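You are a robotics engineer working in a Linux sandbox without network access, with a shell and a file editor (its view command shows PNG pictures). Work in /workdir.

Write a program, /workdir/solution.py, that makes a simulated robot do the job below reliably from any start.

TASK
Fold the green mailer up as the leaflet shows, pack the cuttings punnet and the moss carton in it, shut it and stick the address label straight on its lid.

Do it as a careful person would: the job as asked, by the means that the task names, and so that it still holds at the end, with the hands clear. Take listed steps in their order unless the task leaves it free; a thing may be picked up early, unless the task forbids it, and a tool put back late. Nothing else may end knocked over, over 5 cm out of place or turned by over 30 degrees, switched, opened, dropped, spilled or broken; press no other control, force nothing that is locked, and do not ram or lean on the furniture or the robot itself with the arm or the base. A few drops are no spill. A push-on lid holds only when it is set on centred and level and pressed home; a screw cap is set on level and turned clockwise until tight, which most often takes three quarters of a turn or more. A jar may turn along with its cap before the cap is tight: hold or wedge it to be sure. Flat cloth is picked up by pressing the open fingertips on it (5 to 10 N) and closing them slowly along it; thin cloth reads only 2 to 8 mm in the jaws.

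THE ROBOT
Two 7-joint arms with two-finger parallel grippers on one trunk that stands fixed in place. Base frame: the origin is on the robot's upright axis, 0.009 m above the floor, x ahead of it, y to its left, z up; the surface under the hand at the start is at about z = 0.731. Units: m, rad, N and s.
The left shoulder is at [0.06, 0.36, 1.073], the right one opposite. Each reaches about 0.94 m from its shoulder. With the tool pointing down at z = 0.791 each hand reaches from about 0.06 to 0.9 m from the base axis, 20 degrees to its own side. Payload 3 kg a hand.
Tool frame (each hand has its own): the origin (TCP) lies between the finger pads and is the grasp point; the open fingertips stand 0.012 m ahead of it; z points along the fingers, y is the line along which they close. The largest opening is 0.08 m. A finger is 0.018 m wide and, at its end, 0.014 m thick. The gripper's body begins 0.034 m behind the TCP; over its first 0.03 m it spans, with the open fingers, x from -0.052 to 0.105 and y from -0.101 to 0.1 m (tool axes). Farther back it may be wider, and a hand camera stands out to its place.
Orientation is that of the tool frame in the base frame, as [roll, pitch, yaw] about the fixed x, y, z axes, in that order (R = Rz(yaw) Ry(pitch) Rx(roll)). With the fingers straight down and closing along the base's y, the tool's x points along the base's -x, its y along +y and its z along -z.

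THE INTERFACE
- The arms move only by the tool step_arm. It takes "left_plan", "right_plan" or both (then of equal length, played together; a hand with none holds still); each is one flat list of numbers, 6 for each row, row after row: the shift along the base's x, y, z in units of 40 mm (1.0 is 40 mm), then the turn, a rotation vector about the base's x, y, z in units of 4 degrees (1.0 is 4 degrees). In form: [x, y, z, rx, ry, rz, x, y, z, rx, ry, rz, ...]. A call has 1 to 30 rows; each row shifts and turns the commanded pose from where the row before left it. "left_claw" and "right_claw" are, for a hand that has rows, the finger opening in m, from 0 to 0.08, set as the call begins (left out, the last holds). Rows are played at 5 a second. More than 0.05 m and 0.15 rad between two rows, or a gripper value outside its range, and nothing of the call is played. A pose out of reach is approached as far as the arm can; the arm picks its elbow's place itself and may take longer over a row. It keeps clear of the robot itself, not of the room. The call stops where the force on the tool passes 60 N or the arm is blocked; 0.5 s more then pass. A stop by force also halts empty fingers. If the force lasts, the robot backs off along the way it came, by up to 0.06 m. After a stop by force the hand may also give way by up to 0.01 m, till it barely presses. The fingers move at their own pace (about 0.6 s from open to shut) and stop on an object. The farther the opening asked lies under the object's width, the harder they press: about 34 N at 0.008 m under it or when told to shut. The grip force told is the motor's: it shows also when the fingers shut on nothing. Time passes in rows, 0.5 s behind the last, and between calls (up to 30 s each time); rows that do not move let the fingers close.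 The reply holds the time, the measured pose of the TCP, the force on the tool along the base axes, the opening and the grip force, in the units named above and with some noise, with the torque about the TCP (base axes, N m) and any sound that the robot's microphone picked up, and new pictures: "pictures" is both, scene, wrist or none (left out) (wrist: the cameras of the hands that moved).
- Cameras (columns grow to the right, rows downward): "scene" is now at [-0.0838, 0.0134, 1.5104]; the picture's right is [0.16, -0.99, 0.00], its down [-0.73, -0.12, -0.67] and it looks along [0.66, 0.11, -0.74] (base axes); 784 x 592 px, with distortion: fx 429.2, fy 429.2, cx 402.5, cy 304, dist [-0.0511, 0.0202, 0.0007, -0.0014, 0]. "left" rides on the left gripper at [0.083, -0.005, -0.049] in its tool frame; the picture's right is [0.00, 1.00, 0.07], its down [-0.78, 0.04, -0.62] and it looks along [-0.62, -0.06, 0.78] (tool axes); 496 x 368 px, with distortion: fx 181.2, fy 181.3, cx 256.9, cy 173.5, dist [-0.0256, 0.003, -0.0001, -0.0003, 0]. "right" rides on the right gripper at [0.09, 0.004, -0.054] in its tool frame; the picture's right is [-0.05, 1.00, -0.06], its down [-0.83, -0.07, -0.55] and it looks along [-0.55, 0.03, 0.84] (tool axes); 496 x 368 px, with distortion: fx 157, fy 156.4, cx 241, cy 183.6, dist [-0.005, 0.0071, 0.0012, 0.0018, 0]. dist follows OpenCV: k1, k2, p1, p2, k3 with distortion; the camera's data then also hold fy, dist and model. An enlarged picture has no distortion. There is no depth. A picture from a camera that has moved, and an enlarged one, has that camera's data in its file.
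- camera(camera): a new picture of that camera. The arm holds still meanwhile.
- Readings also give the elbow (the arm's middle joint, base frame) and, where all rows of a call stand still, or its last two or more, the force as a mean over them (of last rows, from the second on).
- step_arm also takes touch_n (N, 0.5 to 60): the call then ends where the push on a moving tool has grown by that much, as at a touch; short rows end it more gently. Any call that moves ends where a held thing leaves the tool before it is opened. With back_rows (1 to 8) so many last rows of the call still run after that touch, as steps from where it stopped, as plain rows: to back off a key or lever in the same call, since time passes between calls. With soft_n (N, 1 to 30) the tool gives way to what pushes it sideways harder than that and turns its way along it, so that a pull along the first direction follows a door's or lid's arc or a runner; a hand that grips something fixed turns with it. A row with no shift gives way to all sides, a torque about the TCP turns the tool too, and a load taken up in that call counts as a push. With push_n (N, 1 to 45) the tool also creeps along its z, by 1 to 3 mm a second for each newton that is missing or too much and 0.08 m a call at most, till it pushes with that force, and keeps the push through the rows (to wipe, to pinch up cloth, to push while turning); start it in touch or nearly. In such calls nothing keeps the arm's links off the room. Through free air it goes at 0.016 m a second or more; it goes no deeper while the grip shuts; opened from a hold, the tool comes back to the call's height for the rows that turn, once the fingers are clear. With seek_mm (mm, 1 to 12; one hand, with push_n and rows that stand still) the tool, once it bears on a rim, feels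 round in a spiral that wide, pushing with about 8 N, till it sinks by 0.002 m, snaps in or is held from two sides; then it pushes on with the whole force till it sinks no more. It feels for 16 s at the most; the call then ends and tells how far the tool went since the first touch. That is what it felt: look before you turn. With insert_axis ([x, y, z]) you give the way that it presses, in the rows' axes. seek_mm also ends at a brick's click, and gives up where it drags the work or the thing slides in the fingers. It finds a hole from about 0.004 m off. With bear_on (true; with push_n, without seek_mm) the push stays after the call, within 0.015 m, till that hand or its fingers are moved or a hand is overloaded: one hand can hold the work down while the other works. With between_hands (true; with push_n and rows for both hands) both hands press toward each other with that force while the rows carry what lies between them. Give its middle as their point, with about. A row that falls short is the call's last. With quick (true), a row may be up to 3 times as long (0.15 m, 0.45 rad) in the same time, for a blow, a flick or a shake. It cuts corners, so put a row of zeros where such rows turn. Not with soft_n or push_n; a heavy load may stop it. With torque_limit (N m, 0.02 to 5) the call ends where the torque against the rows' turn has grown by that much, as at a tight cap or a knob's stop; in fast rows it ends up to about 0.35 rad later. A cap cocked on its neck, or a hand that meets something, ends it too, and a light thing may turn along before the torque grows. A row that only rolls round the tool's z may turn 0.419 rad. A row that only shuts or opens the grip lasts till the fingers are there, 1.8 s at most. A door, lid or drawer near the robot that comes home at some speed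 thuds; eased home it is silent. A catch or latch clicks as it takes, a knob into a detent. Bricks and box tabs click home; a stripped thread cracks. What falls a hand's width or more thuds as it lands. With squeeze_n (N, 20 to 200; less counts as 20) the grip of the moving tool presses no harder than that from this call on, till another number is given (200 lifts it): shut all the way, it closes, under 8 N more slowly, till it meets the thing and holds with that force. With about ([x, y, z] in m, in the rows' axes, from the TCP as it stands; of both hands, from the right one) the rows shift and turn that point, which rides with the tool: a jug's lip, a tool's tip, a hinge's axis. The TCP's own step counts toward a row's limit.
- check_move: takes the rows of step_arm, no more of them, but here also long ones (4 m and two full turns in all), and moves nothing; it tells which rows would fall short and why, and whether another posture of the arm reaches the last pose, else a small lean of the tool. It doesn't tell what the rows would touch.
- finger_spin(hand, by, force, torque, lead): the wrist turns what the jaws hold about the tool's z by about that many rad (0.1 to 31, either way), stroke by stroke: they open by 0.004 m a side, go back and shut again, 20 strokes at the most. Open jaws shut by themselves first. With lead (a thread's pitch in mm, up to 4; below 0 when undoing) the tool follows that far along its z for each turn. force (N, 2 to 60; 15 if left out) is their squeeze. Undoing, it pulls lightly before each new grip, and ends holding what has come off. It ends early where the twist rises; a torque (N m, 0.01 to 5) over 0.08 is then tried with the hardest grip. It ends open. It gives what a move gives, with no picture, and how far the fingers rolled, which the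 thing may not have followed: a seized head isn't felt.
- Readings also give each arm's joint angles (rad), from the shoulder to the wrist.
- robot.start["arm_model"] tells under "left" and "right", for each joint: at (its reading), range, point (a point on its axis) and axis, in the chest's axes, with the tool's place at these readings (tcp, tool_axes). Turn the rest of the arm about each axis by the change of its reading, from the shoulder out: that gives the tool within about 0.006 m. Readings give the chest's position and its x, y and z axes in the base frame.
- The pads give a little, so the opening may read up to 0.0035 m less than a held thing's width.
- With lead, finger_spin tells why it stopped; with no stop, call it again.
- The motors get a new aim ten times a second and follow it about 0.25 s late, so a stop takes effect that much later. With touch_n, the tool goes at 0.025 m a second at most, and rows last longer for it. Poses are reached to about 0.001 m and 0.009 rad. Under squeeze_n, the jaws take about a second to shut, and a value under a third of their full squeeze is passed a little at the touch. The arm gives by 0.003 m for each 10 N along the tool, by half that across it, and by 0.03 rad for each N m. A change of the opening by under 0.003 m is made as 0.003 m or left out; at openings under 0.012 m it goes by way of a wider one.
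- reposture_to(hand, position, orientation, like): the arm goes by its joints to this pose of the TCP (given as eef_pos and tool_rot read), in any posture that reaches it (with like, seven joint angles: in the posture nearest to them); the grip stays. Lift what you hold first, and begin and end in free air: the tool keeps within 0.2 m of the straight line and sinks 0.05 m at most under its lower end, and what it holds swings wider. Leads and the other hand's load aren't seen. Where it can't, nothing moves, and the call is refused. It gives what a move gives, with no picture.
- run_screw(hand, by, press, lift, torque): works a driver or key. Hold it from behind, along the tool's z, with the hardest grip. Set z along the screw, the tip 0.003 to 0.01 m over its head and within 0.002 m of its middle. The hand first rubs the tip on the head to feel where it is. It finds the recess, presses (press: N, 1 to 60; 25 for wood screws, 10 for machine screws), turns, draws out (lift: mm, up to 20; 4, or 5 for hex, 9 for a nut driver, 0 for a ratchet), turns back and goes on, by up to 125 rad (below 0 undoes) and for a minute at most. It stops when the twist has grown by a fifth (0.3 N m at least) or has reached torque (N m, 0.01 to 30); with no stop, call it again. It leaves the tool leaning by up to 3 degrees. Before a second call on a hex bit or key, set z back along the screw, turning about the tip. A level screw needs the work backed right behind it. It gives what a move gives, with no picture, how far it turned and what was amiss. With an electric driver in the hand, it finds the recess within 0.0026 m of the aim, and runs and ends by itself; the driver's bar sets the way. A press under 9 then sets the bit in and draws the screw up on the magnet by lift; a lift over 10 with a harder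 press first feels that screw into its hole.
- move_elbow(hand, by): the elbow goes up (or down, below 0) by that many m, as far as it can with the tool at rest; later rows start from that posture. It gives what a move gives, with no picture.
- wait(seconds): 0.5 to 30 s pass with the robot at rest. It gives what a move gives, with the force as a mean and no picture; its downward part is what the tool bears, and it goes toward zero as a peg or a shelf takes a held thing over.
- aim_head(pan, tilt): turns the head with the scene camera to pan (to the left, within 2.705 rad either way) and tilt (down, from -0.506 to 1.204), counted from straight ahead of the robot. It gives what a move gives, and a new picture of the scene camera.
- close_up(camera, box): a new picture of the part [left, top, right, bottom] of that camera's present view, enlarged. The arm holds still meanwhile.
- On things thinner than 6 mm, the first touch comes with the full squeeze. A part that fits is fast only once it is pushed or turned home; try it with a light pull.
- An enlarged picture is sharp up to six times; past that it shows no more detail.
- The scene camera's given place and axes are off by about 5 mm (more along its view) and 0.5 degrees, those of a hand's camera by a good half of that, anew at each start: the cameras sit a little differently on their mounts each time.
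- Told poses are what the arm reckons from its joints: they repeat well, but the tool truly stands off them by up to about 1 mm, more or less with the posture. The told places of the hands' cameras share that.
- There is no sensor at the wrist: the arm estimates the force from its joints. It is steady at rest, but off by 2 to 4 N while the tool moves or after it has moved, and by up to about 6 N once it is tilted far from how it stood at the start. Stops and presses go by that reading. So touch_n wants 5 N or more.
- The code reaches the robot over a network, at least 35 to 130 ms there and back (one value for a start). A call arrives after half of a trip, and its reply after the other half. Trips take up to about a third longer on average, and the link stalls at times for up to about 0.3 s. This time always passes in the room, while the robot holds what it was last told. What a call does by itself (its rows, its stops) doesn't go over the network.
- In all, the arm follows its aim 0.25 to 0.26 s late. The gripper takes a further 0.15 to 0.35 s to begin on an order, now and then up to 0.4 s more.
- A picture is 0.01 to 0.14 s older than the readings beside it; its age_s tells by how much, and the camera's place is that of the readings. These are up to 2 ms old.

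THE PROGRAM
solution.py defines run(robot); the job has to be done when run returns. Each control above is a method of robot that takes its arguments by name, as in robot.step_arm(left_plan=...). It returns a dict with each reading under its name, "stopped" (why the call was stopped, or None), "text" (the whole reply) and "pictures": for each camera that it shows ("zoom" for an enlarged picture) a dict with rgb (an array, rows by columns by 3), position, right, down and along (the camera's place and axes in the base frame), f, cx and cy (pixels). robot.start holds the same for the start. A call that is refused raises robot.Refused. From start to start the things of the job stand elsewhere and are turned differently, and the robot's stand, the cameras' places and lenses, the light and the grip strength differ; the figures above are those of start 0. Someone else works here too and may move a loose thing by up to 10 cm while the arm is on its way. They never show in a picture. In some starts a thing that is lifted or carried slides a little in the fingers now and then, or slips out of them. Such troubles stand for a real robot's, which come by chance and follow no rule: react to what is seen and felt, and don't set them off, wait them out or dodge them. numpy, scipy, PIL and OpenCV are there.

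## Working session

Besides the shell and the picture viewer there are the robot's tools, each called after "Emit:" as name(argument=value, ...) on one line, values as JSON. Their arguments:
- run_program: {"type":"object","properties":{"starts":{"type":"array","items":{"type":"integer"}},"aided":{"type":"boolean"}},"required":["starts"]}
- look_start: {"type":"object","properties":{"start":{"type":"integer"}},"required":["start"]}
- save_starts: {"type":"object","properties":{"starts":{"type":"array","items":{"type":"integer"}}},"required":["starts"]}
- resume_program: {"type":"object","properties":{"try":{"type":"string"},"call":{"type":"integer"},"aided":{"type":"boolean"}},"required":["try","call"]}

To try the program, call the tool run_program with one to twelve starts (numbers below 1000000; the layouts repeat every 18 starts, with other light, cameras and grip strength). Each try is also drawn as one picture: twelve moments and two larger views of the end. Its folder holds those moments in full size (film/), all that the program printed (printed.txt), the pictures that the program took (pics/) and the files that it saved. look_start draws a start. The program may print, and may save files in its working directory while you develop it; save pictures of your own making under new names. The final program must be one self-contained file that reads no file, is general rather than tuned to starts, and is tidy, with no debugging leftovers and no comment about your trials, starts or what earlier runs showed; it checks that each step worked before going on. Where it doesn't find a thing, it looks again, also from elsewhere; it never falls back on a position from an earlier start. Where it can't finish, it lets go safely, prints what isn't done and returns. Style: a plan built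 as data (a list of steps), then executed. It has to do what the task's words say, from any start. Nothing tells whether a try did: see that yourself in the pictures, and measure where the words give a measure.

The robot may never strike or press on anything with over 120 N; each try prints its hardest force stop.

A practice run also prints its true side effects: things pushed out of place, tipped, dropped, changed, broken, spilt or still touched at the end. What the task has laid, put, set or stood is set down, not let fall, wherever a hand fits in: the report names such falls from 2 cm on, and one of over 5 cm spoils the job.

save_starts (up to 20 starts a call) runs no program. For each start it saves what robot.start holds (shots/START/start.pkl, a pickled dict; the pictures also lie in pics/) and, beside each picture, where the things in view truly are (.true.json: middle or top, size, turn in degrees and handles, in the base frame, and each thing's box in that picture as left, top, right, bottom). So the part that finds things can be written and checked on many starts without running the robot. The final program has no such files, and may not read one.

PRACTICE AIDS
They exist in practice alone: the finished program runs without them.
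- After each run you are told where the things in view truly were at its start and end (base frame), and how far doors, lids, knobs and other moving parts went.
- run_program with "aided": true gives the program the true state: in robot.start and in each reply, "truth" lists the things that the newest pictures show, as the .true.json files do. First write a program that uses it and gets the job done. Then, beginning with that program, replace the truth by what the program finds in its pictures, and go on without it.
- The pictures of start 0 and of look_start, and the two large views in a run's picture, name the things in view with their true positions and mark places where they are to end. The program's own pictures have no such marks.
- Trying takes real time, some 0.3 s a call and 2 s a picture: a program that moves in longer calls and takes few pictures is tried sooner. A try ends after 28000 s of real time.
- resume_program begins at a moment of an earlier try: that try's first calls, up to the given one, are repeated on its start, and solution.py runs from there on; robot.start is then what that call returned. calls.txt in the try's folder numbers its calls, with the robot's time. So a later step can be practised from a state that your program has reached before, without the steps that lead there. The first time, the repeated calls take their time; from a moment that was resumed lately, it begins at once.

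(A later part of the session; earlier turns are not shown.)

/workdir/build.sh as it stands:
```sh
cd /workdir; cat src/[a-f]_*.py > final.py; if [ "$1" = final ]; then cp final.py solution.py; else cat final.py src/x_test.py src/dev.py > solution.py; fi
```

```bash
cd /workdir; sed -n 291,540p src/e_steps.py; cat src/f_plan.py
```

```text
    job.look()
    behind = shifted(at(0)[0], job.box.axes @ [0, 14, 0])
    arms.go(hand, backed(behind, 90), backed(behind, 30))
    arms.go(hand, behind, speed=2 * STEADY)
    arms.go(hand, *[at(a)[0] for a in (*sweep(0, 90), *sweep(91, 119))], speed=STEADY / 2)
    for angle in (135, 150, 165, 140, 119):
        pose, jaws = at(angle)
        arms.go(hand, pose, pose, speed=STEADY, jaws=jaws)
        if angle > 160:
            arms.wait(SETTLING)
    arms.go(hand, backed(pose, 50), speed=STEADY)
    job.look({wing: (0, 120)})
    job.check(wing, 80)


def draw_near(job, hand):
    """Pushes the box along the table's edge to the packing place."""
    distance = job.box.local(job.packing.origin)[0] - 10
    if distance > 10:
        job.park(OTHER[hand])
        job.park(hand, FRONT - SIDE[hand] * 30)
        job.look()
        shove(job, hand, distance)


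def flap_point(lid, flap, reach):
    """The point (y, z) of the tuck flap this far from its crease; both angles count forward from straight up."""
    return LID_HINGE + LID * heading(90 + lid) + reach * heading(90 + lid + flap)


def open_lid(job, hand):
    """Takes the lid far back by its tuck flap, which creases the flap and makes room for packing."""
    arms = job.arms

    def at(part):
        lid, flap = rest + part * ((-90, 115) - rest)
        point = flap_point(lid, flap, 38)
        return job.box.pose(SIDE[hand] * 20, *point, tool(outward(hand), SIDE[hand] * 20, -lid - flap))

    job.park(hand, jaws=50)
    job.look()
    rest = vec(job.angles['lid'] + job.angles['back wall'] - 90, job.angles['tuck flap'])
    arms.go(hand, raised(arms.aim[hand], 100), backed(at(0), 45))
    arms.go(hand, at(0), speed=STEADY)
    if not 1 < arms.grip(hand, 0) < 6:
        raise Trouble('the tuck flap is not between the fingers')
    arms.go(hand, *map(at, np.linspace(0, 1, 16)), speed=STEADY)
    arms.wait(SETTLING)
    arms.go(hand, *map(at, np.linspace(1, 0.6, 7)), speed=STEADY)
    job.angles.update({'lid': -54, 'tuck flap': 68})
    arms.grip(hand, 40)
    arms.go(hand, backed(arms.aim[hand], 45))
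    job.park(hand)
    job.look({'lid': (-70, 0), 'tuck flap': (0, 90)})
    job.check('lid', -90, -35)


def shut_lid(job, hand):
    """Brings the lid over by its tuck flap, which the front finger curls inside the front wall, and presses it home."""
    arms, jaws = job.arms, 55

    def at(corner, lean, offset):
        """The pose in which the point of the fingertips that lies so far in front of their middle is at (y, z)."""
        y, z = corner + offset * heading(lean) + 3 * heading(90 + lean)
        far = job.stretch(hand) * np.interp(y, [70, 150], [0, 1])
        return job.box.pose(SIDE[hand] * (8 + 12 * far), y, z, tool(outward(hand), SIDE[hand] * (20 + 12 * far), -lean))

    def curling(lid):
        flap = np.interp(lid, [-30, 40], [62, 112])
        outer = FINGER if lid + flap < 90 else 0
        corner = flap_point(lid, flap, 31 + outer) + CARD / 2 * heading(lid + flap)
        return at(corner, np.interp(lid, [-50, -30], [25, 15]), jaws / 2 + outer)

    job.take_hold(hold_end, OTHER[hand])
    rest = min(job.angles['lid'] - 5, 25)
    behind = shifted(curling(rest), job.box.axes @ [0, 12, 0])
    arms.go(hand, raised(arms.aim[hand], 80), shifted(behind, job.box.axes @ [90, 0, 30]), jaws=jaws)
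    arms.go(hand, behind, speed=2 * STEADY)
    arms.go(hand, *map(curling, sweep(rest, 30, 4)), speed=STEADY)
    if arms.go(hand, *map(curling, sweep(30, 64, 4)), speed=STEADY / 3, touch_n=25):
        raise Trouble('the lid is caught on something')
    for opening, corner in ((jaws, (12, 78)), (63, (10.5, 77)), (71, (8.5, 75))):
        arms.go(hand, at(vec(*corner), 0, -opening / 2), speed=SLOW, jaws=opening)
    job.take_hold()
    home = at(vec(6, WALL + CARD), 0, -opening / 2)
    arms.go(hand, home, raised(home, -6), speed=SLOW)
    arms.wait(SETTLING)
    arms.go(hand, raised(home, 14), speed=SLOW)
    job.park(hand)
    job.angles.update(dict.fromkeys(('lid', 'tuck flap'), 90))
    job.look({'lid': (30, 90)})
    job.check('lid', 84)


# ---------------------------------------------------------------- packing and labelling

DEEPEST = 22
LABEL_PLACE = vec(22, 0, WALL + CARD)
PEELING, PINNING = tool(180, lean_y=-57), turn('z', 45) @ tool(0, 30)
PINNING_ROOM = rim(oblong(0, 115, 0, 122))


def set_down(job, hand, goal, by_way_of):
    """Carries what the hand holds to this pose and leaves it there; if it clings to a finger, a new grip frees it."""
    arms, eyes, width = job.arms, job.eyes, job.arms.opening(hand)
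    arms.go(hand, raised(arms.aim[hand], max(0, 108 - job.box.local(arms.aim[hand][0])[2])), speed=STEADY, carrying=True)
    arms.go(hand, *arms.flight(hand, by_way_of), raised(goal, 130), raised(goal, 70), speed=2 * STEADY, carrying=True)
    arms.go(hand, raised(goal, 10), speed=STEADY / 2, carrying=True)
    arms.go(hand, goal, speed=SLOW, carrying=True)
    top = Frame(raised(goal, 6)[0], azimuth(goal[1][:, 0]))
    for _ in range(4):
        arms.grip(hand, width + 10)
        before = eyes.take(hand)
        arms.go(hand, raised(goal, 8), speed=SLOW)
        if not eyes.rode_along(before, eyes.take(hand), top, grid(np.arange(-10, 45), np.arange(-18, 19))):
            break
        arms.go(hand, goal, speed=SLOW)
        arms.grip(hand, 0)
    arms.go(hand, raised(goal, 70), speed=STEADY)


def fetch(job, hand, name, seat):
    """Takes the thing by its long sides and sets it down on this seat, or back on the table if the way is barred."""
    arms, height = job.arms, LOOKS[name].height
    room = job.bench.clearance(job.shapes('feeder') + [(job.box, part) for part in OPEN_BOX])
    place = hover(job, name, lambda seen: grasp_frame(room, seen))
    frame = grasp_frame(room, place)
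    grasp, middle = frame.pose(0, 0, height - 12, tool(0)), frame.local(place.origin)[0]
    arms.go(hand, raised(grasp, 45))
    if arms.go(hand, grasp, speed=STEADY / 2, touch_n=8):
        raise Trouble('the fingers came down on something')
    arms.grip(hand, 0, squeeze_n=20)
    if not 30 < arms.grip(hand, 0) < 52:
        arms.grip(hand, 76)
        raise Trouble('the %s is not between the fingers' % name)
    try:
        goal = seat.pose(-middle, 0, max(height - 12, DEEPEST - job.box.local(seat.origin)[2]), tool(0))
        set_down(job, hand, goal, job.box.pose(160, -10, 150, tool(0)))
    except Trouble:
        if arms.grip(hand, 0) > 30:
            set_down(job, hand, grasp, raised(grasp, 140))
        else:
            job.places[name] = Frame([*arms.aim[hand][0][:2], place.origin[2]], azimuth(arms.aim[hand][1][:, 0]))
        raise
    job.places[name] = seat


def pack(job, hand, name):
    """Lays the thing in the middle of the box, on what is there already, and nudges it if it has slid in the fingers."""
    arms = job.arms
    seat = job.box.moved(0, 2, CARD + sum(LOOKS[below].height for below in ITEMS[:ITEMS.index(name)]))
    if gap(job.places[name], seat) > 60:
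        fetch(job, hand, name, seat)
    for _ in range(3):
        arms.go(hand, *arms.flight(hand, job.box.pose(-10, -10, 150, tool(0))), jaws=76, squeeze_n=200)
        lying = job.eyes.find(job.eyes.take(hand), name, seat, (35, 30), on_table=False)
        if lying is None:
            job.stand_aside(hand)
            job.search_table(name)
            raise Trouble('the %s is not in the box' % name)
        off = seat.local(lying.origin)[0]
        if abs(off) < 7:
            break
        x, y, z = off / 2, seat.local(lying.origin)[1], LOOKS[name].height
        arms.go(hand, seat.pose(x, y, z + 8, tool(0)), speed=STEADY, jaws=10)
        arms.go(hand, *[seat.pose(*place, tool(0)) for place in ((x, y, z - 3), (-x, y, z - 3), (-x, y, z + 8))], speed=SLOW)
        arms.go(hand, raised(arms.aim[hand], 60), speed=STEADY)
    job.park(hand)
    job.look({'lid': (-75, -30)})


def set_clear(job, hand):
    """Slides the shut box to where the left arm is not cramped in front of it and the right hand has room behind it."""
    room, outline = job.bench.clearance(job.shapes('feeder')), rim(OPEN_BOX[0])

    def lacking(frame):
        return max(430 - gap(frame, LEFT_SHOULDER), 12 - room(frame, PINNING_ROOM), 12 - room(frame, outline))

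    def toll(frame):
        tight = min(room(frame, outline), job.bench.inset(frame, outline).min())
        return max(0, 12 - tight) + abs(frame.yaw - job.box.yaw)

    job.park(hand)
    job.look()
    places = route(job.box, toll, lacking, 10, 5)
    if len(places) > 1:
        slide(job, hand, [place.moved(yaw=outward(hand)) for place in places], WALL + CARD, 3, 60)
        job.box = places[-1]


def stick_label(job, hand):
    """Peels the label off its feeder and lays it on the lid; the other hand pins it so that it leaves the fingers."""
    arms, helper = job.arms, OTHER[hand]
    job.park(hand)
    job.look()
    job.stand_aside(helper)
    feeder = job.places['feeder'].moved(z=LOOKS['feeder'].height)
    label = job.eyes.find(job.eyes.close_up(feeder, 130), 'label', feeder, (40, 40), on_table=False)
    if label is None:
        job.search_table('feeder')
        raise Trouble('the label is not where it was seen')
    arms.go(hand, *arms.flight(hand, label.pose(0, -70, 110, tool(180))), label.pose(0, -65, 60, PEELING), jaws=28)
    arms.go(hand, label.pose(0, -58, 6, PEELING), speed=STEADY)
    arms.go(hand, label.pose(0, -27, 6, PEELING), speed=STEADY / 2)
    arms.grip(hand, 0)
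    arms.go(hand, *[label.pose(0, y, z, PEELING) for y, z in ((-32, 12), (-42, 27), (-60, 50))], speed=SLOW)
    lid = job.box.moved(*LABEL_PLACE)
    arms.go(hand, raised(arms.aim[hand], 30), lid.pose(0, -14, 90, PEELING), lid.pose(0, -14, 60, PEELING), speed=2 * STEADY)
    if job.eyes.find(job.eyes.close_up(feeder, 130), 'label', label, (4, 4), on_table=False):
        raise Trouble('the label is still on its feeder')
    job.park(helper, jaws=0)
    arms.go(hand, *[lid.pose(0, y, z, PEELING) for y, z in ((-14, 44), (-16, 35), (-21, 24), (-25, 14))], speed=SLOW)
    pin = lid.pose(-2, 27, 4.5, PINNING)
    arms.go(helper, (lid.world([130, 90, 85]), pin[1]), raised(pin, 30))
    arms.go(helper, raised(pin, 5), speed=STEADY)
    arms.go(helper, raised(pin, -6), speed=SLOW)
    arms.grip(hand, 8)
    arms.go(hand, lid.pose(0, -29, 16, PEELING), lid.pose(0, -50, 16, PEELING), speed=SLOW)
    arms.go(helper, backed(pin, 50), speed=2 * STEADY)
    job.park(helper)
    job.stand_aside(helper)
    arms.go(hand, lid.pose(0, -40, 50, PEELING), lid.pose(30, 0, 80, tool(180, 35, -25)), lid.pose(0, 20, 90, tool(180)))
    job.park(hand)


def press_label(job, hand):
    """Dabs the label down all over, and sees that it lies straight on a shut lid."""
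    def seen():
        job.park(hand, jaws=0)
        job.look()
        lid = job.box.moved(z=LABEL_PLACE[2])
        label = job.eyes.find(job.eyes.close_up(lid, 130), 'label', lid, (70, 40), on_table=False)
        if label is None:
            raise Trouble('the label is not on the lid')
        return label

    arms, label = job.arms, seen()
    arms.go(hand, label.pose(0, 0, 60, tool(outward(hand))))
    for y, x in itertools.product((24, 0, -24), (0, -16, 16)):
        dab = label.pose(x, y, 0, tool(outward(hand)))
        arms.go(hand, raised(dab, 5), speed=STEADY)
        arms.go(hand, raised(dab, -6), raised(dab, 5), speed=SLOW)
    if abs(wrapped(seen().yaw - job.box.yaw)) > 8:
        raise Trouble('the label is not straight')
    job.check('lid', 84)


# ---------------------------------------------------------------- the plan

# A step: what it is called, what does it with which arguments, and how which hand holds the mailer meanwhile.
Step = namedtuple('Step', 'name action arguments hold', defaults=[(), ()])
PLAN = [
    Step('find the things', survey),
    Step('choose where to work', choose_places),
    Step('make room at the punnet', make_room, ['punnet']),
    Step('make room at the carton', make_room, ['carton']),
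    Step('bring the mailer to the edge', bring_to_edge),
    Step('tune the cameras', tune_cameras),
    Step('crease the front and back walls', crease_walls, ['right'], (hold_base, 'left')),
    Step('raise the back wall', raise_wall, ['left', 'back wall'], (hold_flap, 'right')),
    Step('raise the front wall', raise_wall, ['right', 'front wall'], (hold_flap, 'left')),
    Step('fold the right ears in', fold_ears, ['right'], (hold_flap, 'left')),
    Step('fold the left ears in', fold_ears, ['left'], (hold_flap, 'right')),
    Step('set the back wall upright', right_back_wall, ['left'], (hold_flap, 'right')),
    Step('roll the right wall in', roll_side, ['right'], (hold_front, 'left')),
    Step('roll the left wall in', roll_side, ['left'], (hold_front, 'right')),
    Step('fold the left wing', fold_wing, ['left'], (hold_front, 'right')),
    Step('fold the right wing', fold_wing, ['right'], (hold_end, 'left')),
    Step('draw the box near', draw_near, ['left']),
    Step('fold the tuck flap', open_lid, ['right'], (hold_end, 'left')),
    Step('pack the punnet', pack, ['right', 'punnet'], (hold_end, 'left')),
    Step('pack the carton', pack, ['right', 'carton'], (hold_end, 'left')),
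    Step('shut the lid', shut_lid, ['right']),
    Step('set the box clear', set_clear, ['left']),
    Step('stick the label on', stick_label, ['left']),
    Step('press the label down', press_label, ['left']),
]
TRIES = 3


def withdraw(job):
    """Lets go of the mailer with the working hand, then with the holding one, and takes both out of the way."""
    hands = (OTHER[job.hold[1]], job.hold[1]) if job.hold else HANDS
    low = [hand for hand in hands if job.box and job.box.local(job.arms.aim[hand][0])[2] < 240]
    job.hold = None
    for move, hand in [*itertools.product((job.let_go, job.park), low), *itertools.product([job.stand_aside], hands)]:
        try:
            move(hand)
        except (Trouble, job.robot.Refused) as trouble:
            print('The %s hand is hindered: %s' % (hand, trouble))


def attempt(job, step):
    for _ in range(TRIES):
        try:
            job.take_hold(*step.hold)
            step.action(job, *step.arguments)
            return True
        except (Trouble, job.robot.Refused) as trouble:
            print('Could not %s: %s' % (step.name, trouble))
            withdraw(job)
    return False


def run(robot):
    job = Job(robot)
    for index, step in enumerate(PLAN):
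        if not attempt(job, step):
            print('Not done: ' + ', '.join(left.name for left in PLAN[index:]) + '.')
            return
    job.stand_aside(*HANDS)
    print('The mailer is folded, packed, shut and labelled.')
```

```bash
cd /workdir; cat src/b_vision.py; cat runs/047_start22/log.txt | tail -30; ls runs/047_start14 runs/047_start14/film
```

```text
# ---------------------------------------------------------------- the things

CARD = 3.0
HALF_DEPTH, HALF_LENGTH, WALL = 51.5, 88.0, 63.0
EAR_HINGE, WING_HINGE, LID, TUCK, SIDE_FLAP = 84.5, 76.0, 99.0, 57.5, 130.7


def oblong(x0, x1, y0, y1):
    return vec((x0, y0), (x1, y0), (x1, y1), (x0, y1))


def disc(x, y, radius):
    return (x, y) + radius * heading(np.arange(0, 360, 30)).T


def along(outline, spacing):
    """Points spread along a closed outline, and the outline's direction at each."""
    points, ways = [], []
    for a, b in zip(outline, np.roll(outline, -1, axis=0)):
        count = int(np.linalg.norm(b - a) / spacing) + 1
        points += [a + (b - a) * (i + 0.5) / count for i in range(count)]
        ways += [unit(b - a)] * count
    return np.array(points), np.array(ways)


def level(points, z=0):
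    return np.insert(np.asarray(points, float), 2, z, axis=-1)


def die_cut():
    """The flat mailer. Each panel has the panel it hangs on, a point and the axis of its crease, and its outline."""
    panels = {
        'base': (None, None, None, oblong(-88, 88, -51.5, 51.5)),
        'front wall': ('base', (0, -51.5), (-1, 0), oblong(-85.5, 85.5, -114.5, -51.5)),
        'back wall': ('base', (0, 51.5), (1, 0), oblong(-85.5, 85.5, 51.5, 114.5)),
        'lid': ('back wall', (0, 114.5), (1, 0), oblong(-78, 78, 114.5, 213.5)),
        'tuck flap': ('lid', (0, 213.5), (1, 0), vec((-73, 213.5), (73, 213.5), (73, 251), (67, 265), (53, 271),
                                                     (-53, 271), (-67, 265), (-73, 251)))}
    ear = vec((85.5, 54.5), (128, 54.5), (132, 58.5), (132, 97), (108, 111.5), (85.5, 113))
    wing = vec((78, 117), (85, 118), (100, 125), (120, 144), (131, 160), (131, 189.5), (78, 208))
    inner = vec((158, -48.7), (218.7, -46.3), (218.7, 46.3), (158, 48.7))
    for end, side in SIDE.items():
        for name, parent, crease, outline in (('front ear', 'front wall', EAR_HINGE, ear * [1, -1]),
                                              ('back ear', 'back wall', EAR_HINGE, ear),
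                                              ('outer wall', 'base', 88, oblong(88, 151, -53, 53)),
                                              ('wall top', end + ' outer wall', 151, oblong(151, 158, -49, 49)),
                                              ('inner wall', end + ' wall top', 158, inner),
                                              ('lid wing', 'lid', WING_HINGE, wing)):
            panels[end + ' ' + name] = parent, (side * crease, 0), (0, -side), outline * [side, 1]
    return panels


def folded(angles):
    """For each panel, the turn and the shift that take it from the flat mailer to where these creases put it."""
    poses = {'base': (np.eye(3), vec(0, 0, CARD / 2))}
    for name, (parent, point, axis, _) in list(PANELS.items())[1:]:
        axes = poses[parent][0] @ spin(vec(*axis, 0) * angles[name])
        poses[name] = axes, poses[parent][1] + (poses[parent][0] - axes) @ vec(*point, 0)
    return poses


PANELS = die_cut()
RIMS = {name: along(panel[3], 7) for name, panel in PANELS.items()}

# A thing from above: its height, the height of its marks, the grain in which it is sought, and its coloured shapes,
# of which the first is its outline.
Look = namedtuple('Look', 'height marks grain shapes')
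DARK_GREEN = vec(55, 70, 65)
PRINT = [(oblong(-26, 26, -38, 38), (220, 215, 210)), (oblong(-21, 21, 25, 34), (130, 128, 125)),
         (oblong(-19, 19, -31, -14), (140, 138, 135))]
LOOKS = {
    'mailer': Look(CARD, CARD, 8, [(panel[3], (50, 100, 65)) for panel in PANELS.values()]),
    'punnet': Look(22, 11, 3, [(oblong(-57.5, 57.5, -23, 23), (145, 142, 140)), (disc(-37, 0, 14), (70, 100, 65)),
                               (disc(0, 0, 14), (85, 75, 95)), (disc(37, 0, 14), (90, 62, 62))]),
    'carton': Look(17, 17, 3, [(oblong(-50, 50, -20, 20), (170, 125, 90)), (oblong(-44, 44, -16, 16), (215, 205, 185)),
                               (oblong(-38, 38, -2, 12), (95, 125, 90)), (oblong(-26, 26, -12, -6), (155, 145, 130))]),
    'feeder': Look(75, 75, 3, [(oblong(-60, 60, -14, 104), (55, 58, 68)), (oblong(-46, 46, -15, -7), (165, 165, 165)), *PRINT]),
    'label': Look(0, 0, 2, PRINT)}
CAMERAS = ('scene', 'left', 'right')
MOUNT_LEEWAY = [7] * 3 + [0.7] * 3 + ([3.5] * 3 + [0.4] * 3) * 2
LIKENESS = 0.3
TABLE_THICKNESS = 25


# ---------------------------------------------------------------- seeing

class Picture:
    """A camera's picture. Its mount error is a shift and a turn in the camera's own axes."""

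    def __init__(self, camera, data):
        self.camera, self.data = camera, data
        self.rgb = np.asarray(data['rgb'], np.float32)
        self.place = 1000 * vec(*data['position'])
        self.axes = vec(data['right'], data['down'], data['along'])
        red, green, blue = cv2.split(cv2.GaussianBlur(self.rgb, (0, 0), 0.6))
        self.green = (green - 0.7 * red - 0.3 * blue) / (green + 12)

    def project(self, points, error):
        data = self.data
        local = ((points - self.place) @ self.axes.T - error[:3]) @ spin(error[3:])
        x, y = np.moveaxis(np.clip(local[..., :2] / np.maximum(local[..., 2:], 1), -2.2, 2.2), -1, 0)
        k1, k2, p1, p2, k3 = data.get('dist', np.zeros(5))
        r2 = x * x + y * y
        bulge = 1 + r2 * (k1 + r2 * (k2 + r2 * k3))
        x, y = x * bulge + 2 * p1 * x * y + p2 * (r2 + 2 * x * x), y * bulge + 2 * p2 * x * y + p1 * (r2 + 2 * y * y)
        return np.stack([data['cx'] + data['f'] * x, data['cy'] + data.get('fy', data['f']) * y], axis=-1)


def sample(image, pixels, beyond=0):
    return cv2.remap(image, pixels.astype(np.float32), None, cv2.INTER_LINEAR, borderValue=[beyond] * 4)


def grid(xs, ys):
    return np.stack(np.meshgrid(xs, ys), axis=-1)


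def tones(rgb):
    """Brightness and two hues, on scales in which the light only adds a constant."""
    red, green, blue = np.moveaxis(np.log(rgb + 10), -1, 0)
    return np.stack([green, 2 * (green - red), 2 * (blue - green)], axis=-1).astype(np.float32)


def bareness(rgb, ground):
    """How well the hue matches the bare table's, from 0 to 1."""
    hue = tones(ground)[1:]
    return 1 - np.minimum(np.linalg.norm(tones(rgb)[..., 1:] - hue, axis=-1) / (0.1 + np.linalg.norm(hue) / 2), 1)


def paint(image, outline, colour):
    cv2.fillPoly(image, [np.round(16 * outline).astype(np.int32)], np.ravel(colour).tolist(), shift=4)


def drawing(look, ground, light, grain):
    """How the thing should look on this ground, and where the drawing's first pixel lies in the thing's frame."""
    corners = np.vstack([outline for outline, _ in look.shapes])
    first = corners.min(axis=0) - 3 * look.grain
    width, height = ((corners.max(axis=0) + 3 * look.grain - first) / grain + 1).astype(int)
    image = np.full((3 * height, 3 * width, 3), ground, np.float32)
    for outline, colour in look.shapes:
        paint(image, 3 * (outline - first) / grain + 1, np.minimum(light * vec(*colour), 255))
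    return cv2.GaussianBlur(image, (0, 0), 2)[1::3, 1::3], first


class Eyes:
    """Finds things in pictures, and learns how the cameras sit on their mounts."""

    def __init__(self, robot):
        self.robot = robot
        self.errors = {camera: np.zeros(6) for camera in CAMERAS}

    def take(self, camera):
        return Picture(camera, self.robot.camera(camera=camera)['pictures'][camera])

    def close_up(self, frame, radius):
        """An enlarged picture of the scene camera around this frame."""
        whole = self.take('scene')
        pixels = whole.project(frame.world(level(disc(0, 0, radius))), self.errors['scene'])
        pixels = np.clip(pixels, 0, whole.green.shape[::-1]).astype(int)
        box = [*pixels.min(axis=0).tolist(), *pixels.max(axis=0).tolist()]
        return Picture('scene', self.robot.close_up(camera='scene', box=box)['pictures']['zoom'])

    def top_view(self, picture, frame, points, z=0):
        return sample(picture.rgb, picture.project(frame.world(level(points, z)), self.errors[picture.camera]))

    def ground(self, picture, near):
        """The table's colour around this place: it is the warmest that covers much of it."""
        around = self.top_view(picture, Frame(near, 0), grid(*[np.arange(-240, 240, 8)] * 2)).reshape(-1, 3)
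        around = around[around.min(axis=1) > 0]
        if len(around) < 200:
            raise Trouble('the %s camera does not show the place' % picture.camera)
        warmth = around[:, 0] / around[:, 2]
        return np.median(around[warmth >= np.percentile(warmth, 65)], axis=0)

    def find(self, picture, name, area, extent, on_table=True):
        """The thing's frame, no farther than this (x, y) from the area's origin, or None where nothing looks like it."""
        look = LOOKS[name]
        ground = self.ground(picture, area.origin) if on_table else DARK_GREEN
        light = ground.mean() / 130 if on_table else 1

        def match(template, first, grain, frame, span):
            ends = first + grain * (vec(*template.shape[1::-1]) - 0.5) + span
            points = grid(*[np.arange(a - span, b, grain) for a, b in zip(first, ends)])
            view = self.top_view(picture, frame, points, look.marks)
            view = tones(cv2.GaussianBlur(np.where(view > 0, view, ground), (0, 0), 0.6))
            view[::2] += 0.02
            scores = cv2.matchTemplate(view, tones(template), cv2.TM_CCOEFF_NORMED)
            places = frame.world(level(points[:scores.shape[0], :scores.shape[1]] - first))
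            scores[(np.abs(area.local(places)[..., :2]) > extent).any(axis=2)] = -1
            return scores.max(), Frame(places.reshape(-1, 3)[scores.argmax()], frame.yaw)

        best = area
        for grain, span, turns in ((look.grain, np.hypot(*extent), np.arange(0, 360, 10)),
                                   (look.grain / 3, 14, np.arange(-7, 8))):
            template, first = drawing(look, ground, light, grain)
            score, best = max((match(template, first, grain, best.moved(yaw=by), span) for by in turns),
                              key=lambda found: found[0])
        best.score = score
        return best if score > LIKENESS else None

    def rode_along(self, before, after, frame, points):
        """Whether what lay at these points has moved with the camera between two pictures rather than stayed."""
        first = before.project(frame.world(level(points)), self.errors[before.camera])
        views = sample(before.rgb, first), sample(after.rgb, first), self.top_view(after, frame, points)
        _, riding, staying = np.corrcoef([(view - view.mean(axis=(0, 1))).ravel() for view in views])[0]
        return riding > max(staying, 0.5)

    def faces(self, picture, box, angles):
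        """For each panel, the height of the face that the camera sees, and that face's outline in the picture."""
        eye, faces = box.local(picture.place), {}
        for name, (axes, shift) in folded(angles).items():
            z = np.sign((eye - shift) @ axes[:, 2]) * CARD / 2
            corners = box.world(level(PANELS[name][3], z) @ axes.T + shift)
            faces[name] = z, picture.project(corners, self.errors[picture.camera])
        return faces

    def shadow(self, picture, faces, scale):
        mask = np.zeros(scale * np.array(picture.green.shape), np.uint8)
        for _, outline in faces.values():
            paint(mask, scale * outline, 255)
        return mask

    def cover(self, pictures, box, angles):
        """How much green the mailer would cover if it stood and were folded like this, less what else it would."""
        masks = [self.shadow(picture, self.faces(picture, box, angles), 1) > 0 for picture in pictures]
        return sum(np.clip(picture.green[mask] - 0.12, -0.06, 0.12).sum() for picture, mask in zip(pictures, masks))

    def border(self, picture, box, pose, name, z):
        """Where the points along a panel's outline lie in the picture, and the direction across the outline at each."""
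        (points, ways), (axes, shift), error = RIMS[name], pose, self.errors[picture.camera]
        pixels, ahead = (picture.project(box.world(level(p, z) @ axes.T + shift), error) for p in (points, points + ways))
        across = (ahead - pixels)[:, ::-1] * [1, -1]
        return pixels, across / (np.linalg.norm(across, axis=1, keepdims=True) + 1e-9)

    def cut(self, pictures, box, angles, name):
        """How plainly this panel's brown cut edge would show against green on both sides of it."""
        borders = [self.border(picture, box, folded(angles)[name], name, 0) for picture in pictures]
        green = np.vstack([sample(picture.green, pixels[:, None] + vec(-4, 4, 0)[:, None] * across[:, None])
                           for picture, (pixels, across) in zip(pictures, borders)])
        return 60 * np.clip(green[:, :2].min(axis=1, initial=0.25) - green[:, 2], 0, 0.2).sum()

    def edges(self, picture, box, angles, reach):
        """Pairs points of the mailer's expected contour with the nearest places where the green ends."""
        faces, poses = self.faces(picture, box, angles), folded(angles)
        mask, steps, pairs = self.shadow(picture, faces, 3), np.arange(-reach - 2, reach + 2.1, 0.25), {}
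        for name, (z, outline) in faces.items():
            pixels, out = self.border(picture, box, poses[name], name, z)
            out *= np.sign(cv2.contourArea(outline.astype(np.float32), True))
            covered = sample(mask, 3 * (pixels[:, None] + vec(-2.5, 1, 2, 4)[:, None] * out[:, None])) > 127
            green = sample(picture.green, pixels[:, None] + steps[:, None] * out[:, None], np.nan)
            inner, outer = green[:, :-16], green[:, 16:]
            fall = np.where((inner > 0.15) & (outer < 0.13), green[:, 5:-11] - green[:, 11:-5], 0)
            peak = np.argmax(fall * (1 - 0.4 * (steps[8:-8] / reach) ** 4), axis=1)
            good = covered[:, 0] & ~covered[:, 1:].any(axis=1) & (fall.max(axis=1) > 0.05)
            if good.any():
                pairs[name] = level(RIMS[name][0][good], z), (pixels + steps[8 + peak, None] * out)[good], out[good]
        return pairs

    def fit(self, pictures, box, angles, leeway, calibrate=False):
        """Fits the mailer's frame and creases to its contour; leeway tells how far x, y, z, yaw and creases may be off.

        Gives the frame, the angles and the share of the contour points seen that agree with them.
        """
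        creases, errors = [name for name in angles if name in leeway], dict(self.errors)
        spread = vec(*leeway['frame'], *(leeway[name] for name in creases), *(MOUNT_LEEWAY if calibrate else []))

        def moved(change):
            change = change * spread
            if calibrate:
                self.errors = {c: errors[c] + by for c, by in zip(CAMERAS, change[-18:].reshape(3, 6))}
            return box.moved(*change[:4]), {**angles, **{name: angles[name] + by for name, by in zip(creases, change[4:])}}

        def misses(change, found):
            frame, bends = moved(change)
            poses, parts = folded(bends), [[]]
            for picture, pairs in zip(pictures, found):
                if pairs:
                    points = np.vstack([pair[0] @ poses[name][0].T + poses[name][1] for name, pair in pairs.items()])
                    pixels, out = (np.vstack([pair[i] for pair in pairs.values()]) for i in (1, 2))
                    parts.append(((picture.project(frame.world(points), self.errors[picture.camera]) - pixels) * out).sum(axis=1))
            return np.concatenate(parts)

        def costs(change, found, scale):
            miss = misses(change, found)
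            return np.r_[np.sign(miss) * np.sqrt(np.log1p((miss / scale) ** 2)), change]

        change = np.zeros(len(spread))
        for reach in (10, 6, 3, 2):
            found = [self.edges(picture, *moved(change), reach) for picture in pictures]
            change = least_squares(costs, change, args=(found, reach / 3), max_nfev=8).x
        left = np.abs(misses(change, [self.edges(picture, *moved(change), 10) for picture in pictures]))
        return (*moved(change), np.sum(left < 1.2) / (len(left) + 40))

    def table(self, picture, near):
        """The frame of the table's front left corner, from the lines along which its hue begins."""
        ground = self.ground(picture, near)

        def beginning(frame, points, places):
            view = self.top_view(picture, frame, points)
            match = bareness(view, ground) * np.minimum(view[..., 0] / ground[0], 0.8) ** 2
            hidden = ndimage.maximum_filter((view.min(axis=2) <= 0) | (view[..., 1] > 1.2 * view[..., 0]), (9, 1))
            rise = np.ma.diff(np.ma.array(match, mask=hidden), axis=0).filled(0).mean(axis=1)
            return (*max(zip(ndimage.gaussian_filter1d(rise, 2), places)), frame.yaw)

        frame = Frame(near, -90)
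        for ys, turns in ((np.arange(-420, 0, 3), np.arange(-30, 30)), (np.arange(-30, 30), np.arange(-2, 2, 0.2))):
            points = grid(np.arange(-150, 750, 6), ys)
            _, front, yaw = max(beginning(frame.moved(yaw=by), points, ys) for by in turns)
            frame = Frame(frame.origin, yaw).moved(0, front)
        xs, eye = np.arange(-480, -60, 3), frame.local(picture.place)
        left = beginning(frame, grid(xs, np.arange(50, 450, 6)).swapaxes(0, 1), xs)[1]
        return frame.moved(left, -TABLE_THICKNESS * eye[1] / eye[2])
281 469s STEP 13 roll the left wall in | before: 9 16
290 483s   look 084 0.81 d=0.2,-0.9,-0.4 row=90 rwt=91 riw=88 
297 490s   look 087 0.81 d=-0.1,-0.0,0.8 fw=90(97) 
313 520s   > heard: click
319 528s STEP 14 fold the left wing | before: 19 7
324 531s   look 090 0.80 d=-0.0,-0.2,-0.0 lfe=89 low=90 lwt=92 liw=88 
337 560s   look 093 0.78 d=0.8,-0.2,-0.2 bw=90 lfe=95? llw=98 
337 560s STEP 15 fold the right wing | before: 7 4
346 572s   look 096 0.75 d=-0.4,0.1,-0.1 tf=1(8) lfe=89 
356 588s   look 099 0.77 d=1.6,-1.5,0.2 
357 592s   > right hand out of reach, approached as far as the arm can: row 14 (row
357 592s !! Could not fold the right wing: a pose is out of reach for the right hand
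360 597s   > right hand out of reach, approached as far as the arm can: row 6 (row 
360 597s !! The right hand is hindered: a pose is out of reach for the right hand
363 605s   > right hand out of reach, approached as far as the arm can: row 1 (row 
363 605s !! The right hand is hindered: a pose is out of reach for the right hand
366 610s   > right hand out of reach, approached as far as the arm can: row 2 (row 
366 610s !! Could not fold the right wing: a pose is out of reach for the right hand
368 613s   > right hand out of reach, approached as far as the arm can: row 2 (row 
368 613s !! The right hand is hindered: a pose is out of reach for the right hand
371 615s   > right hand out of reach, approached as far as the arm can: row 1 (row 
371 615s !! The right hand is hindered: a pose is out of reach for the right hand
372 616s   > right hand out of reach, approached as far as the arm can: row 2 (row 
372 616s !! Could not fold the right wing: a pose is out of reach for the right hand
374 619s   > right hand out of reach, approached as far as the arm can: row 2 (row 
374 619s !! The right hand is hindered: a pose is out of reach for the right hand
377 621s   > right hand out of reach, approached as far as the arm can: row 1 (row 
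377 621s !! The right hand is hindered: a pose is out of reach for the right hand
377 621s !! Not done: fold the right wing, draw the box near, fold the tuck flap, pack the punnet, pack the carton, shut the lid, set the box clear, stick the label on, press the label down.
377 621s END
runs/047_start14:
calls.txt
data.pkl
film
film.png
log.txt
pics
printed.txt
solution.py

runs/047_start14/film:
00_0s.png
01_48s.png
02_105s.png
03_155s.png
04_267s.png
05_350s.png
06_434s.png
07_539s.png
08_639s.png
09_697s.png
10_778s.png
11_864s.png
```

```bash
cd /workdir; cat src/dev.py; cat dev/set.py
```

```text
# ======================================================== dev hooks
import pickle, time
FIX = True
TRACE = ()
FIRST, LAST, STATE = 0, 99, None
NAMES = {'mailer': 'green mailer', 'punnet': 'cuttings punnet', 'carton': 'moss carton', 'feeder': 'address label', 'label': 'address label'}
DEV = {'T': {}, 'fresh': set(), 'n': 0, 'pic': 0, 'data': [], 'was': {}, 't': 0, 'fmax': {h: 0 for h in HANDS}}


def log(*a):
    with open('log.txt', 'a') as f:
        print('%d %.0fs' % (DEV['n'], DEV['t']), *a, file=f)


def short(k):
    return ''.join(w[0] for w in k.split())


class Listen:
    def __init__(self, robot):
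        self.r = robot

    def __getattr__(self, name):
        f = getattr(self.r, name)
        if name in ('start', 'Refused'):
            return f

        def call(**kw):
            DEV['n'] += 1
            r = f(**kw)
            DEV['t'] = r.get('time_s', DEV['t'])
            if name == 'step_arm':
                DEV['fresh'] = set()
                for h in HANDS:
                    DEV['fmax'][h] = max(DEV['fmax'][h], round(np.linalg.norm(r[h + '_force'])))
            for t in r.get('truth') or []:
                k = t['name'].replace('green mailer ', ''); DEV['T'][k] = t; DEV['fresh'].add(k)
            if r.get('pictures'):
                DEV['pic'] += 1
                for c, p in r['pictures'].items():
                    p['file'] = '%03d_%s' % (DEV['pic'], c)
            for l in r.get('text', '').split('\n'):
                if re.search('heard|out of reach|stopped', l) and 'as was asked' not in l:
                    log('  >', l[:70])
            job = DEV.get('job')
            if name in ('step_arm', 'wait') and DEV.get('index') in TRACE:
                h = DEV['hand'] = 'right' if 'right_plan' in kw else 'left' if 'left_plan' in kw else DEV.get('hand', 'right')
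                now = Arms(None, r); DEV['fresh'] = set()
                for c in (h, OTHER[h]):
                    self.camera(camera=c)
                T, out = DEV['T'], ''
                for k, n in (('green mailer', 'box'), ('cuttings punnet', 'P'), ('moss carton', 'C'), ('address label', 'L')):
                    if k in DEV['fresh'] and (n == 'box' or DEV['index'] > 17):
                        v = np.r_[job.box.local(1000 * vec(*T[k]['centre'])), wrapped(T[k]['yaw'] - job.box.yaw), T[k].get('tilt', 0)].round().astype(int)
                        if np.abs(v - DEV['was'].get(k, v * (n != 'box'))).max() > 1:
                            out += ' %s=%s' % (n, ','.join(map(str, v))); DEV['was'][k] = v
                        DEV['was'].setdefault(k, v)
                for k in job.angles:
                    if k in DEV['fresh'] and abs(T[k]['now'] - DEV['was'].get(k, 0)) > 2.5:
                        DEV['was'][k] = T[k]['now']; out += ' %s=%.0f' % (short(k), T[k]['now'])
                j = lambda v: ','.join('%d' % round(x) for x in v)
                log('p%d' % (DEV['pic'] - 1), h[0], j(job.box.local(now.pose(h)[0])), 'g%.0f' % now.opening(h), 'F' + j(now.force(h) @ job.box.axes), 'o' + j(now.force(OTHER[h]) @ job.box.axes) + out)
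            return r
        return call


def plain(f):
    return f and (f.origin.round(2).tolist(), round(f.yaw, 2))


def keep(kind, **kw):
    DEV['data'].append(dict(kind=kind, n=DEV['n'], step=DEV.get('step'), T={k: dict(v) for k, v in DEV['T'].items()}, fresh=set(DEV['fresh']), **kw))
    pickle.dump(DEV['data'], open('data.pkl', 'wb'))


_find, _look, _fit, _attempt, _run = Eyes.find, Job.look, Eyes.fit, attempt, run


def dev_fit(self, pictures, box, angles, leeway, calibrate=False):
    before = dict(self.errors)
    r = _fit(self, pictures, box, angles, leeway, calibrate)
    DEV['agree'] = r[2]
    if calibrate:
        keep('calib', files=[p.data['file'] for p in pictures], box=plain(box), errors=before)
        t = DEV['T'].get('green mailer')
        log('  calib %.2f' % r[2], t and ((r[0].origin - 1000 * vec(*t['centre'][:2], t['foot_top_z'][0])).round(1), round(wrapped(r[0].yaw - t['yaw']), 1)))
    return r


def dev_find(self, picture, name, area, extent, *a, **kw):
    f, t = _find(self, picture, name, area, extent, *a, **kw), DEV['T'].get(NAMES[name])
    keep('find', file=picture.data['file'], name=name, area=plain(area), extent=extent, errors=dict(self.errors), found=plain(f))
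    log('  find', name, picture.data['file'], f and '%.2f' % getattr(f, 'score', 0),
        *((f.local(1000 * vec(*t['centre']))[:2].round(), round(wrapped(t['yaw'] - f.yaw, 0, 180))) if f and t else ()))
    return f


def dev_look(self, worked=None, states=({},)):
    prior, angles, failed = plain(self.box), dict(self.angles), None
    try:
        _look(self, worked, states)
    except Trouble as e:
        failed = e
    keep('look', files=['%03d_%s' % (DEV['pic'] - 2 + i, c) for i, c in enumerate(CAMERAS)], box=prior, angles=angles, worked=worked, states=states, errors=dict(self.eyes.errors))
    T, out = DEV['T'], ''
    if 'green mailer' in DEV['fresh']:
        t = T['green mailer']
        d, dy = self.box.local(1000 * vec(*t['centre']))[:2], wrapped(t['yaw'] - self.box.yaw)
        out = 'd=%.1f,%.1f,%.1f%s' % (*d, dy, ' tilt%d' % t['tilt'] if t['tilt'] else '')
        if FIX and (np.abs(d).max() > 2.5 or abs(dy) > 1.5):
            self.box = Frame([*1000 * vec(*t['centre'][:2]), self.box.origin[2]], t['yaw']); out += '!'
    for k in self.angles:
        now = T[k]['now'] if k in DEV['fresh'] else self.angles[k]
        bad = abs(now - self.angles[k]) > 6 and 'top' not in k and 'inner' not in k
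        if bad or abs(now - DEV['was'].get(k, 0)) > 4:
            DEV['was'][k] = now; out += ' %s=%.0f' % (short(k), now) + ('(%.0f)' % self.angles[k] if bad else '' if k in DEV['fresh'] else '?')
        if bad and FIX:
            self.angles[k] = now
    log('  look %03d %.2f' % (DEV['pic'] - 2, DEV['agree']), out, 'FAILED' if failed else '')
    if failed and not (FIX and T):
        raise failed


def attempt(job, step):
    i = PLAN.index(step)
    if not FIRST <= i <= LAST:
        return True
    if i == FIRST and STATE:
        s = STATE; F = lambda p: p and Frame(*p)
        job.box, job.station, job.packing, job.angles = F(s['box']), F(s['station']), F(s['packing']), s['angles']
        job.places = {k: F(v) for k, v in s['places'].items()}; job.eyes.errors = {k: vec(*v) for k, v in s['errors'].items()}
        job.hold = s['hold'] and (globals()[s['hold'][0]], s['hold'][1]); job.arms.aim = {h: (vec(*a[0]), vec(*a[1])) for h, a in s['aim'].items()}
        job.bench = Bench.__new__(Bench); job.bench.frame = F(s['table']); job.bench.clutter = cv2.imdecode(np.frombuffer(s['clutter'], np.uint8), 0)
    DEV['step'], DEV['index'], DEV['job'] = step.name, i, job
    log('STEP', i, step.name, '| before:', *DEV['fmax'].values()); DEV['fmax'] = {h: 0 for h in HANDS}
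    if job.bench:
        keep('state', index=i, state=dict(box=plain(job.box), station=plain(job.station), packing=plain(job.packing), angles={k: round(float(v), 1) for k, v in job.angles.items()},
             places={k: plain(v) for k, v in job.places.items()}, errors={k: v.round(4).tolist() for k, v in job.eyes.errors.items()}, hold=job.hold and (job.hold[0].__name__, job.hold[1]),
             aim={h: (a[0].tolist(), a[1].tolist()) for h, a in job.arms.aim.items()}, table=plain(job.bench.frame), clutter=cv2.imencode('.png', job.bench.clutter)[1].tobytes()))
    return _attempt(job, step)


_withdraw = withdraw


def withdraw(job):
    was, DEV['index'] = DEV['index'], -1
    _withdraw(job)
    DEV['index'] = was


def dev_rode(self, before, after, frame, points):
    first = before.project(frame.world(level(points)), self.errors[before.camera])
    views = sample(before.rgb, first), sample(after.rgb, first), self.top_view(after, frame, points)
    c = np.corrcoef([(view - view.mean(axis=(0, 1))).ravel() for view in views])[0]
    log('  rode', before.data['file'], c[1:].round(2), *[(DEV['job'].box.local(1000 * vec(*DEV['T'][k]['centre'])).round(), DEV['T'][k].get('tilt')) for k in ('cuttings punnet', 'moss carton') if k in DEV['fresh']])
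    return _rode(self, before, after, frame, points)


_rode, Eyes.rode_along = Eyes.rode_along, dev_rode
Eyes.find, Job.look, Eyes.fit = dev_find, dev_look, dev_fit
_print = print


def print(*a, **kw):
    _print(*a, **kw)
    if not kw:
        log('!!', *a)


def run(robot):
    robot = Listen(robot)
    if STATE:
        robot.r.start.update(robot.wait(seconds=0.5))
    _run(robot)
    log('END')
"""python3 dev/set.py [first=N last=N from=RUN_startS fix=0 tries=N]: builds the dev solution; prints the call to resume from."""
import sys,os,pickle,re
o=dict(a.split('=') for a in sys.argv[1:]); os.system('sh /workdir/build.sh'); s=open('/workdir/solution.py').read(); st=None; first=int(o.get('first',0))
if 'from' in o:
    d=[d for d in pickle.load(open('/workdir/runs/%s/data.pkl'%o['from'],'rb')) if d['kind']=='state' and d['index']==int(o.get('was',first))][0]; st=d['state']; print('resume',o['from'],'call',d['n'],d['step'])
s=s.replace('FIRST, LAST, STATE = 0, 99, None','FIRST, LAST, STATE = %d, %s, %r\nTRIES = %s'%(first,o.get('last',99),st,o.get('tries','TRIES'))).replace('FIX = True','FIX = %s'%bool(int(o.get('fix',1))))
s=s.replace('TRACE = ()','TRACE = [%s]'%o.get('trace',''))
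open('/workdir/solution.py','w').write(s)
```

```bash
cd /workdir; sed -n '345,366p' runs/047_start22/calls.txt | cut -c1-260; echo; cat runs/047_start22/printed.txt | head -5; ls runs/047_start22 runs/047_start22/pics | tail -12; cat dev/dry.py | head -80
```

```text
345 572.6 s camera
346 572.6 s camera
347 577.3 s step_arm
348 578.8 s step_arm
349 580.0 s step_arm
350 580.9 s step_arm
351 582.5 s step_arm
352 584.2 s step_arm
353 587.9 s step_arm
354 587.9 s camera
355 588.0 s camera
356 588.1 s camera
357 592.2 s step_arm
358 593.7 s step_arm
359 595.3 s step_arm
360 597.2 s step_arm
361 600.3 s step_arm
362 604.5 s step_arm
363 605.2 s step_arm
364 606.4 s step_arm
365 608.9 s step_arm
366 610.0 s step_arm

Could not fold the right wing: a pose is out of reach for the right hand
The right hand is hindered: a pose is out of reach for the right hand
The right hand is hindered: a pose is out of reach for the right hand
Could not fold the right wing: a pose is out of reach for the right hand
The right hand is hindered: a pose is out of reach for the right hand
380_scene.json
380_scene.png
381_left.json
381_left.png
382_right.json
382_right.png
390_scene.json
390_scene.png
391_left.json
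391_left.png
392_right.json
392_right.png
"""Kinematics-only run of the whole plan: reach, joint margins, arm spacing, hand-to-feeder room. python3 dev/dry.py 0,1,2 [v]"""
import sys,os,pickle,time; sys.path[:0]=['/workdir','/workdir/dev']
os.environ['OPENBLAS_NUM_THREADS']='1'; os.system('sh /workdir/build.sh')
import sim; from sim import Arm,A,HP,Rot,rod,truth0
import final as S; from final import *
from multiprocessing import Pool
cv2.setNumThreads(1)
BN=pickle.load(open('/workdir/dev/benches.pkl','rb'))
def dense(v):
    v=A(v,float); return np.unique(np.vstack([a+(v-a)*t for a in v for t in(0,.17,.33,.5)]).round(),axis=0)
PTS={k:dense(v) for k,v in HP.items()}; ALL=np.vstack(list(PTS.values())); WHO=sum(([k]*len(v) for k,v in PTS.items()),[])
def boxd(f,p,lo,hi):
    q=f.local(p); d=np.maximum(A(lo)-q,q-A(hi)); d=np.linalg.norm(np.maximum(d,0),axis=1)+np.minimum(d.max(1),0); return round(d.min()),WHO[d.argmin()]
class Dry:
    Refused=sim.Refused
    def __init__(s,n):
        st=s.st=pickle.load(open(f'/workdir/shots/{n}/start.pkl','rb')); s.clutter,tb,th=BN[n]; s.tb=Frame(*tb); s.th={k.replace('label','feeder'):Frame(*v) for k,v in th.items()}
        s.clutter[:262,:243]=0; s.clutter[:196,243:380]=0
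        s.arm={h:Arm(st['arm_model'][h],A(st['chest position'])) for h in HANDS}; s.aim={h:(A(st[h+'_eef_pos']),Rot.from_euler('xyz',st[h+'_tool_rot']).as_matrix()) for h in HANDS}
        s.claw=dict.fromkeys(HANDS,.08); s.t=0; s.calls=0; s.step=''; s.reset(); s.start=s.reply()
    def reset(s): s.marg={}; s.near=(9,''); s.fd=(999,''); s.wall=(999,''); s.rep=[]; s.trunk=999
    def reply(s,stopped=None):
        r={'stopped':stopped,'text':'click','time_s':s.t,'left_grasp_force':0,'right_grasp_force':0}; s.calls+=1
        for h in HANDS: r.update({h+'_eef_pos':s.aim[h][0],h+'_tool_rot':Rot.from_matrix(s.aim[h][1]).as_euler('xyz'),h+'_force':[0,0,0],h+'_opening':max(s.claw[h],.044 if 'pack' in s.step else .003),h+'_joint angles':s.arm[h].q})
        return r
    def step_arm(s,left_plan=None,right_plan=None,left_claw=None,right_claw=None,touch_n=None,**kw):
        rows={h:A(p).reshape(-1,6) for h,p in zip(HANDS,(left_plan,right_plan)) if p is not None}
        for h,c in zip(HANDS,(left_claw,right_claw)):
            if c is not None: assert h in rows and 0<=c<=.08; s.claw[h]=c
        n=len(next(iter(rows.values()))); assert n<=30; s.t+=.6+n*.2
        for i in range(n):
            for h,r in rows.items():
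                assert np.linalg.norm(r[i,:3])<=1.25 and np.linalg.norm(r[i,3:])<=2.14
                s.aim[h]=s.aim[h][0]+r[i,:3]*.04*(.41 if touch_n==6 else 1),spin(r[i,3:]*4)@s.aim[h][1]
                a=s.arm[h]; e=a.ik(*s.aim[h]); mg=np.minimum(a.q-a.rg[:,0],a.rg[:,1]-a.q)
                s.marg[h]=min(s.marg.get(h,(9,0)),(round(float(mg.min() if e<.002 else -e),3),int(mg.argmin())+1))
                p=1000*s.aim[h][0]+ALL@s.aim[h][1].T
                s.fd=min(s.fd,boxd(s.th['feeder'],p,(-60,-14,0),(60,104,75)),boxd(s.th['feeder'],p,(-26,-38,70),(26,0,76)))
                s.wall=min(s.wall,boxd(s.tb,p,(-900,505,0),(2000,900,900)),boxd(s.tb,p,(460,330,0),(1400,900,140)),boxd(s.tb,p,(460,380,0),(1400,900,285)))
                s.trunk=min(s.trunk,p[:,0].min())
            cl,cr=(s.arm[h].caps() for h in HANDS)
            pl,pr=(A([np.linspace(v[0],v[1],7) for v in c.values()]) for c in(cl,cr)); rr=A([v[2] for v in cl.values()])
            D=np.linalg.norm(pl[:,None,:,None]-pr[None,:,None],axis=-1).min((2,3))-rr[:,None]-rr; ia,ib=np.unravel_index(D.argmin(),D.shape)
            s.near=min(s.near,(round(float(D.min()),3),list(cl)[ia]+'/'+list(cl)[ib]))
            D=np.linalg.norm(pl[:2,None,:,None]-pl[None,5:,None],axis=-1).min((2,3))-rr[:2,None]-rr[5:]; ia,ib=np.unravel_index(D.argmin(),D.shape)
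            s.near=min(s.near,(round(float(D.min()),3),'own '+list(cl)[ia]+'/'+list(cl)[ib+5]))
        if os.environ.get('TR','@') in s.step:
            for h in rows:
                B=s.job.box; print('   ',h[0],B.local(1000*s.aim[h][0]).round().astype(int),(B.axes.T@-s.aim[h][1][:,2]).round(1),'cam%.0f'%azimuth(s.aim[h][1][:,0]),s.arm[h].q.round(1),s.marg[h],s.near if s.near[0]<.03 else '',s.fd if s.fd[0]<15 else '')
            s.reset()
        return s.reply('touch' if touch_n==6 else None)
    def wait(s,seconds): s.t+=seconds; return s.reply()
    def reposture_to(s,hand,position,orientation,like):
        a=s.arm[hand]; s.rep.append(hand[0]); a.q=np.clip(like,*a.rg.T); a.ik(*s.aim[hand],n=60); return s.reply()
REST={'front wall':[0,39,39,39,39,83],'back wall':[0,0,0,24,24,85]}
def one(n):
    r=Dry(n); job=r.job=Job(r); out=[]; rest={k:list(v) for k,v in REST.items()}
    class E:
        errors={}
        take=close_up=lambda *a,**k:None
        table=lambda *a:r.tb
        rode_along=lambda *a:False
        def find(s,p,name,area,ext,**k): return r.th[name] if ext[0]>200 else None if ext[0]==4 else area
        def fit(s,p,box,ang,lee,calibrate=False): return box,ang,1
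    job.eyes=E(); job.search=lambda name,*a:r.th[name]
    def look(worked=None,*a,**k):
        for c in worked or {}:
            job.angles[c]=(rest[c] or [90]).pop(0) if c in rest else 95 if 'ear' in c or 'wing' in c else job.angles[c]
    job.look=look
    def init(s,*a): s.frame,s.clutter=r.tb,r.clutter
    Bench.__init__=init; sl=slide
    def logged(job,hand,frames,*a):
        out.append('    slide %s %s'%(hand,' > '.join('%.0f,%.0f,%.0f'%(*r.tb.local(f.origin)[:2],f.yaw) for f in (frames[0],frames[len(frames)//2],frames[-1])))); sl(job,hand,frames,*a)
    S.slide=logged
    if hasattr(S,'DRY'): S.DRY(job)
    for st in PLAN:
        r.step=st.name; r.reset(); t0=time.time()
        try: job.take_hold(*st.hold); st.action(job,*st.arguments)
        except Trouble as e: out.append('  TROUBLE %s %s'%(st.name,e)); break
        w=[f'{h[0]}{v}' for h,v in r.marg.items() if v[0]<.06]+[f'near{r.near}']*(r.near[0]<.012)+[f'feeder{r.fd}']*(r.fd[0]<12)+[f'wall{r.wall}']*(r.wall[0]<15)+['rep'+''.join(r.rep)]*bool(r.rep)+['x%.0f'%r.trunk]*int(r.trunk<170)+['%.0fs cpu'%(time.time()-t0)]*(time.time()-t0>8)
```

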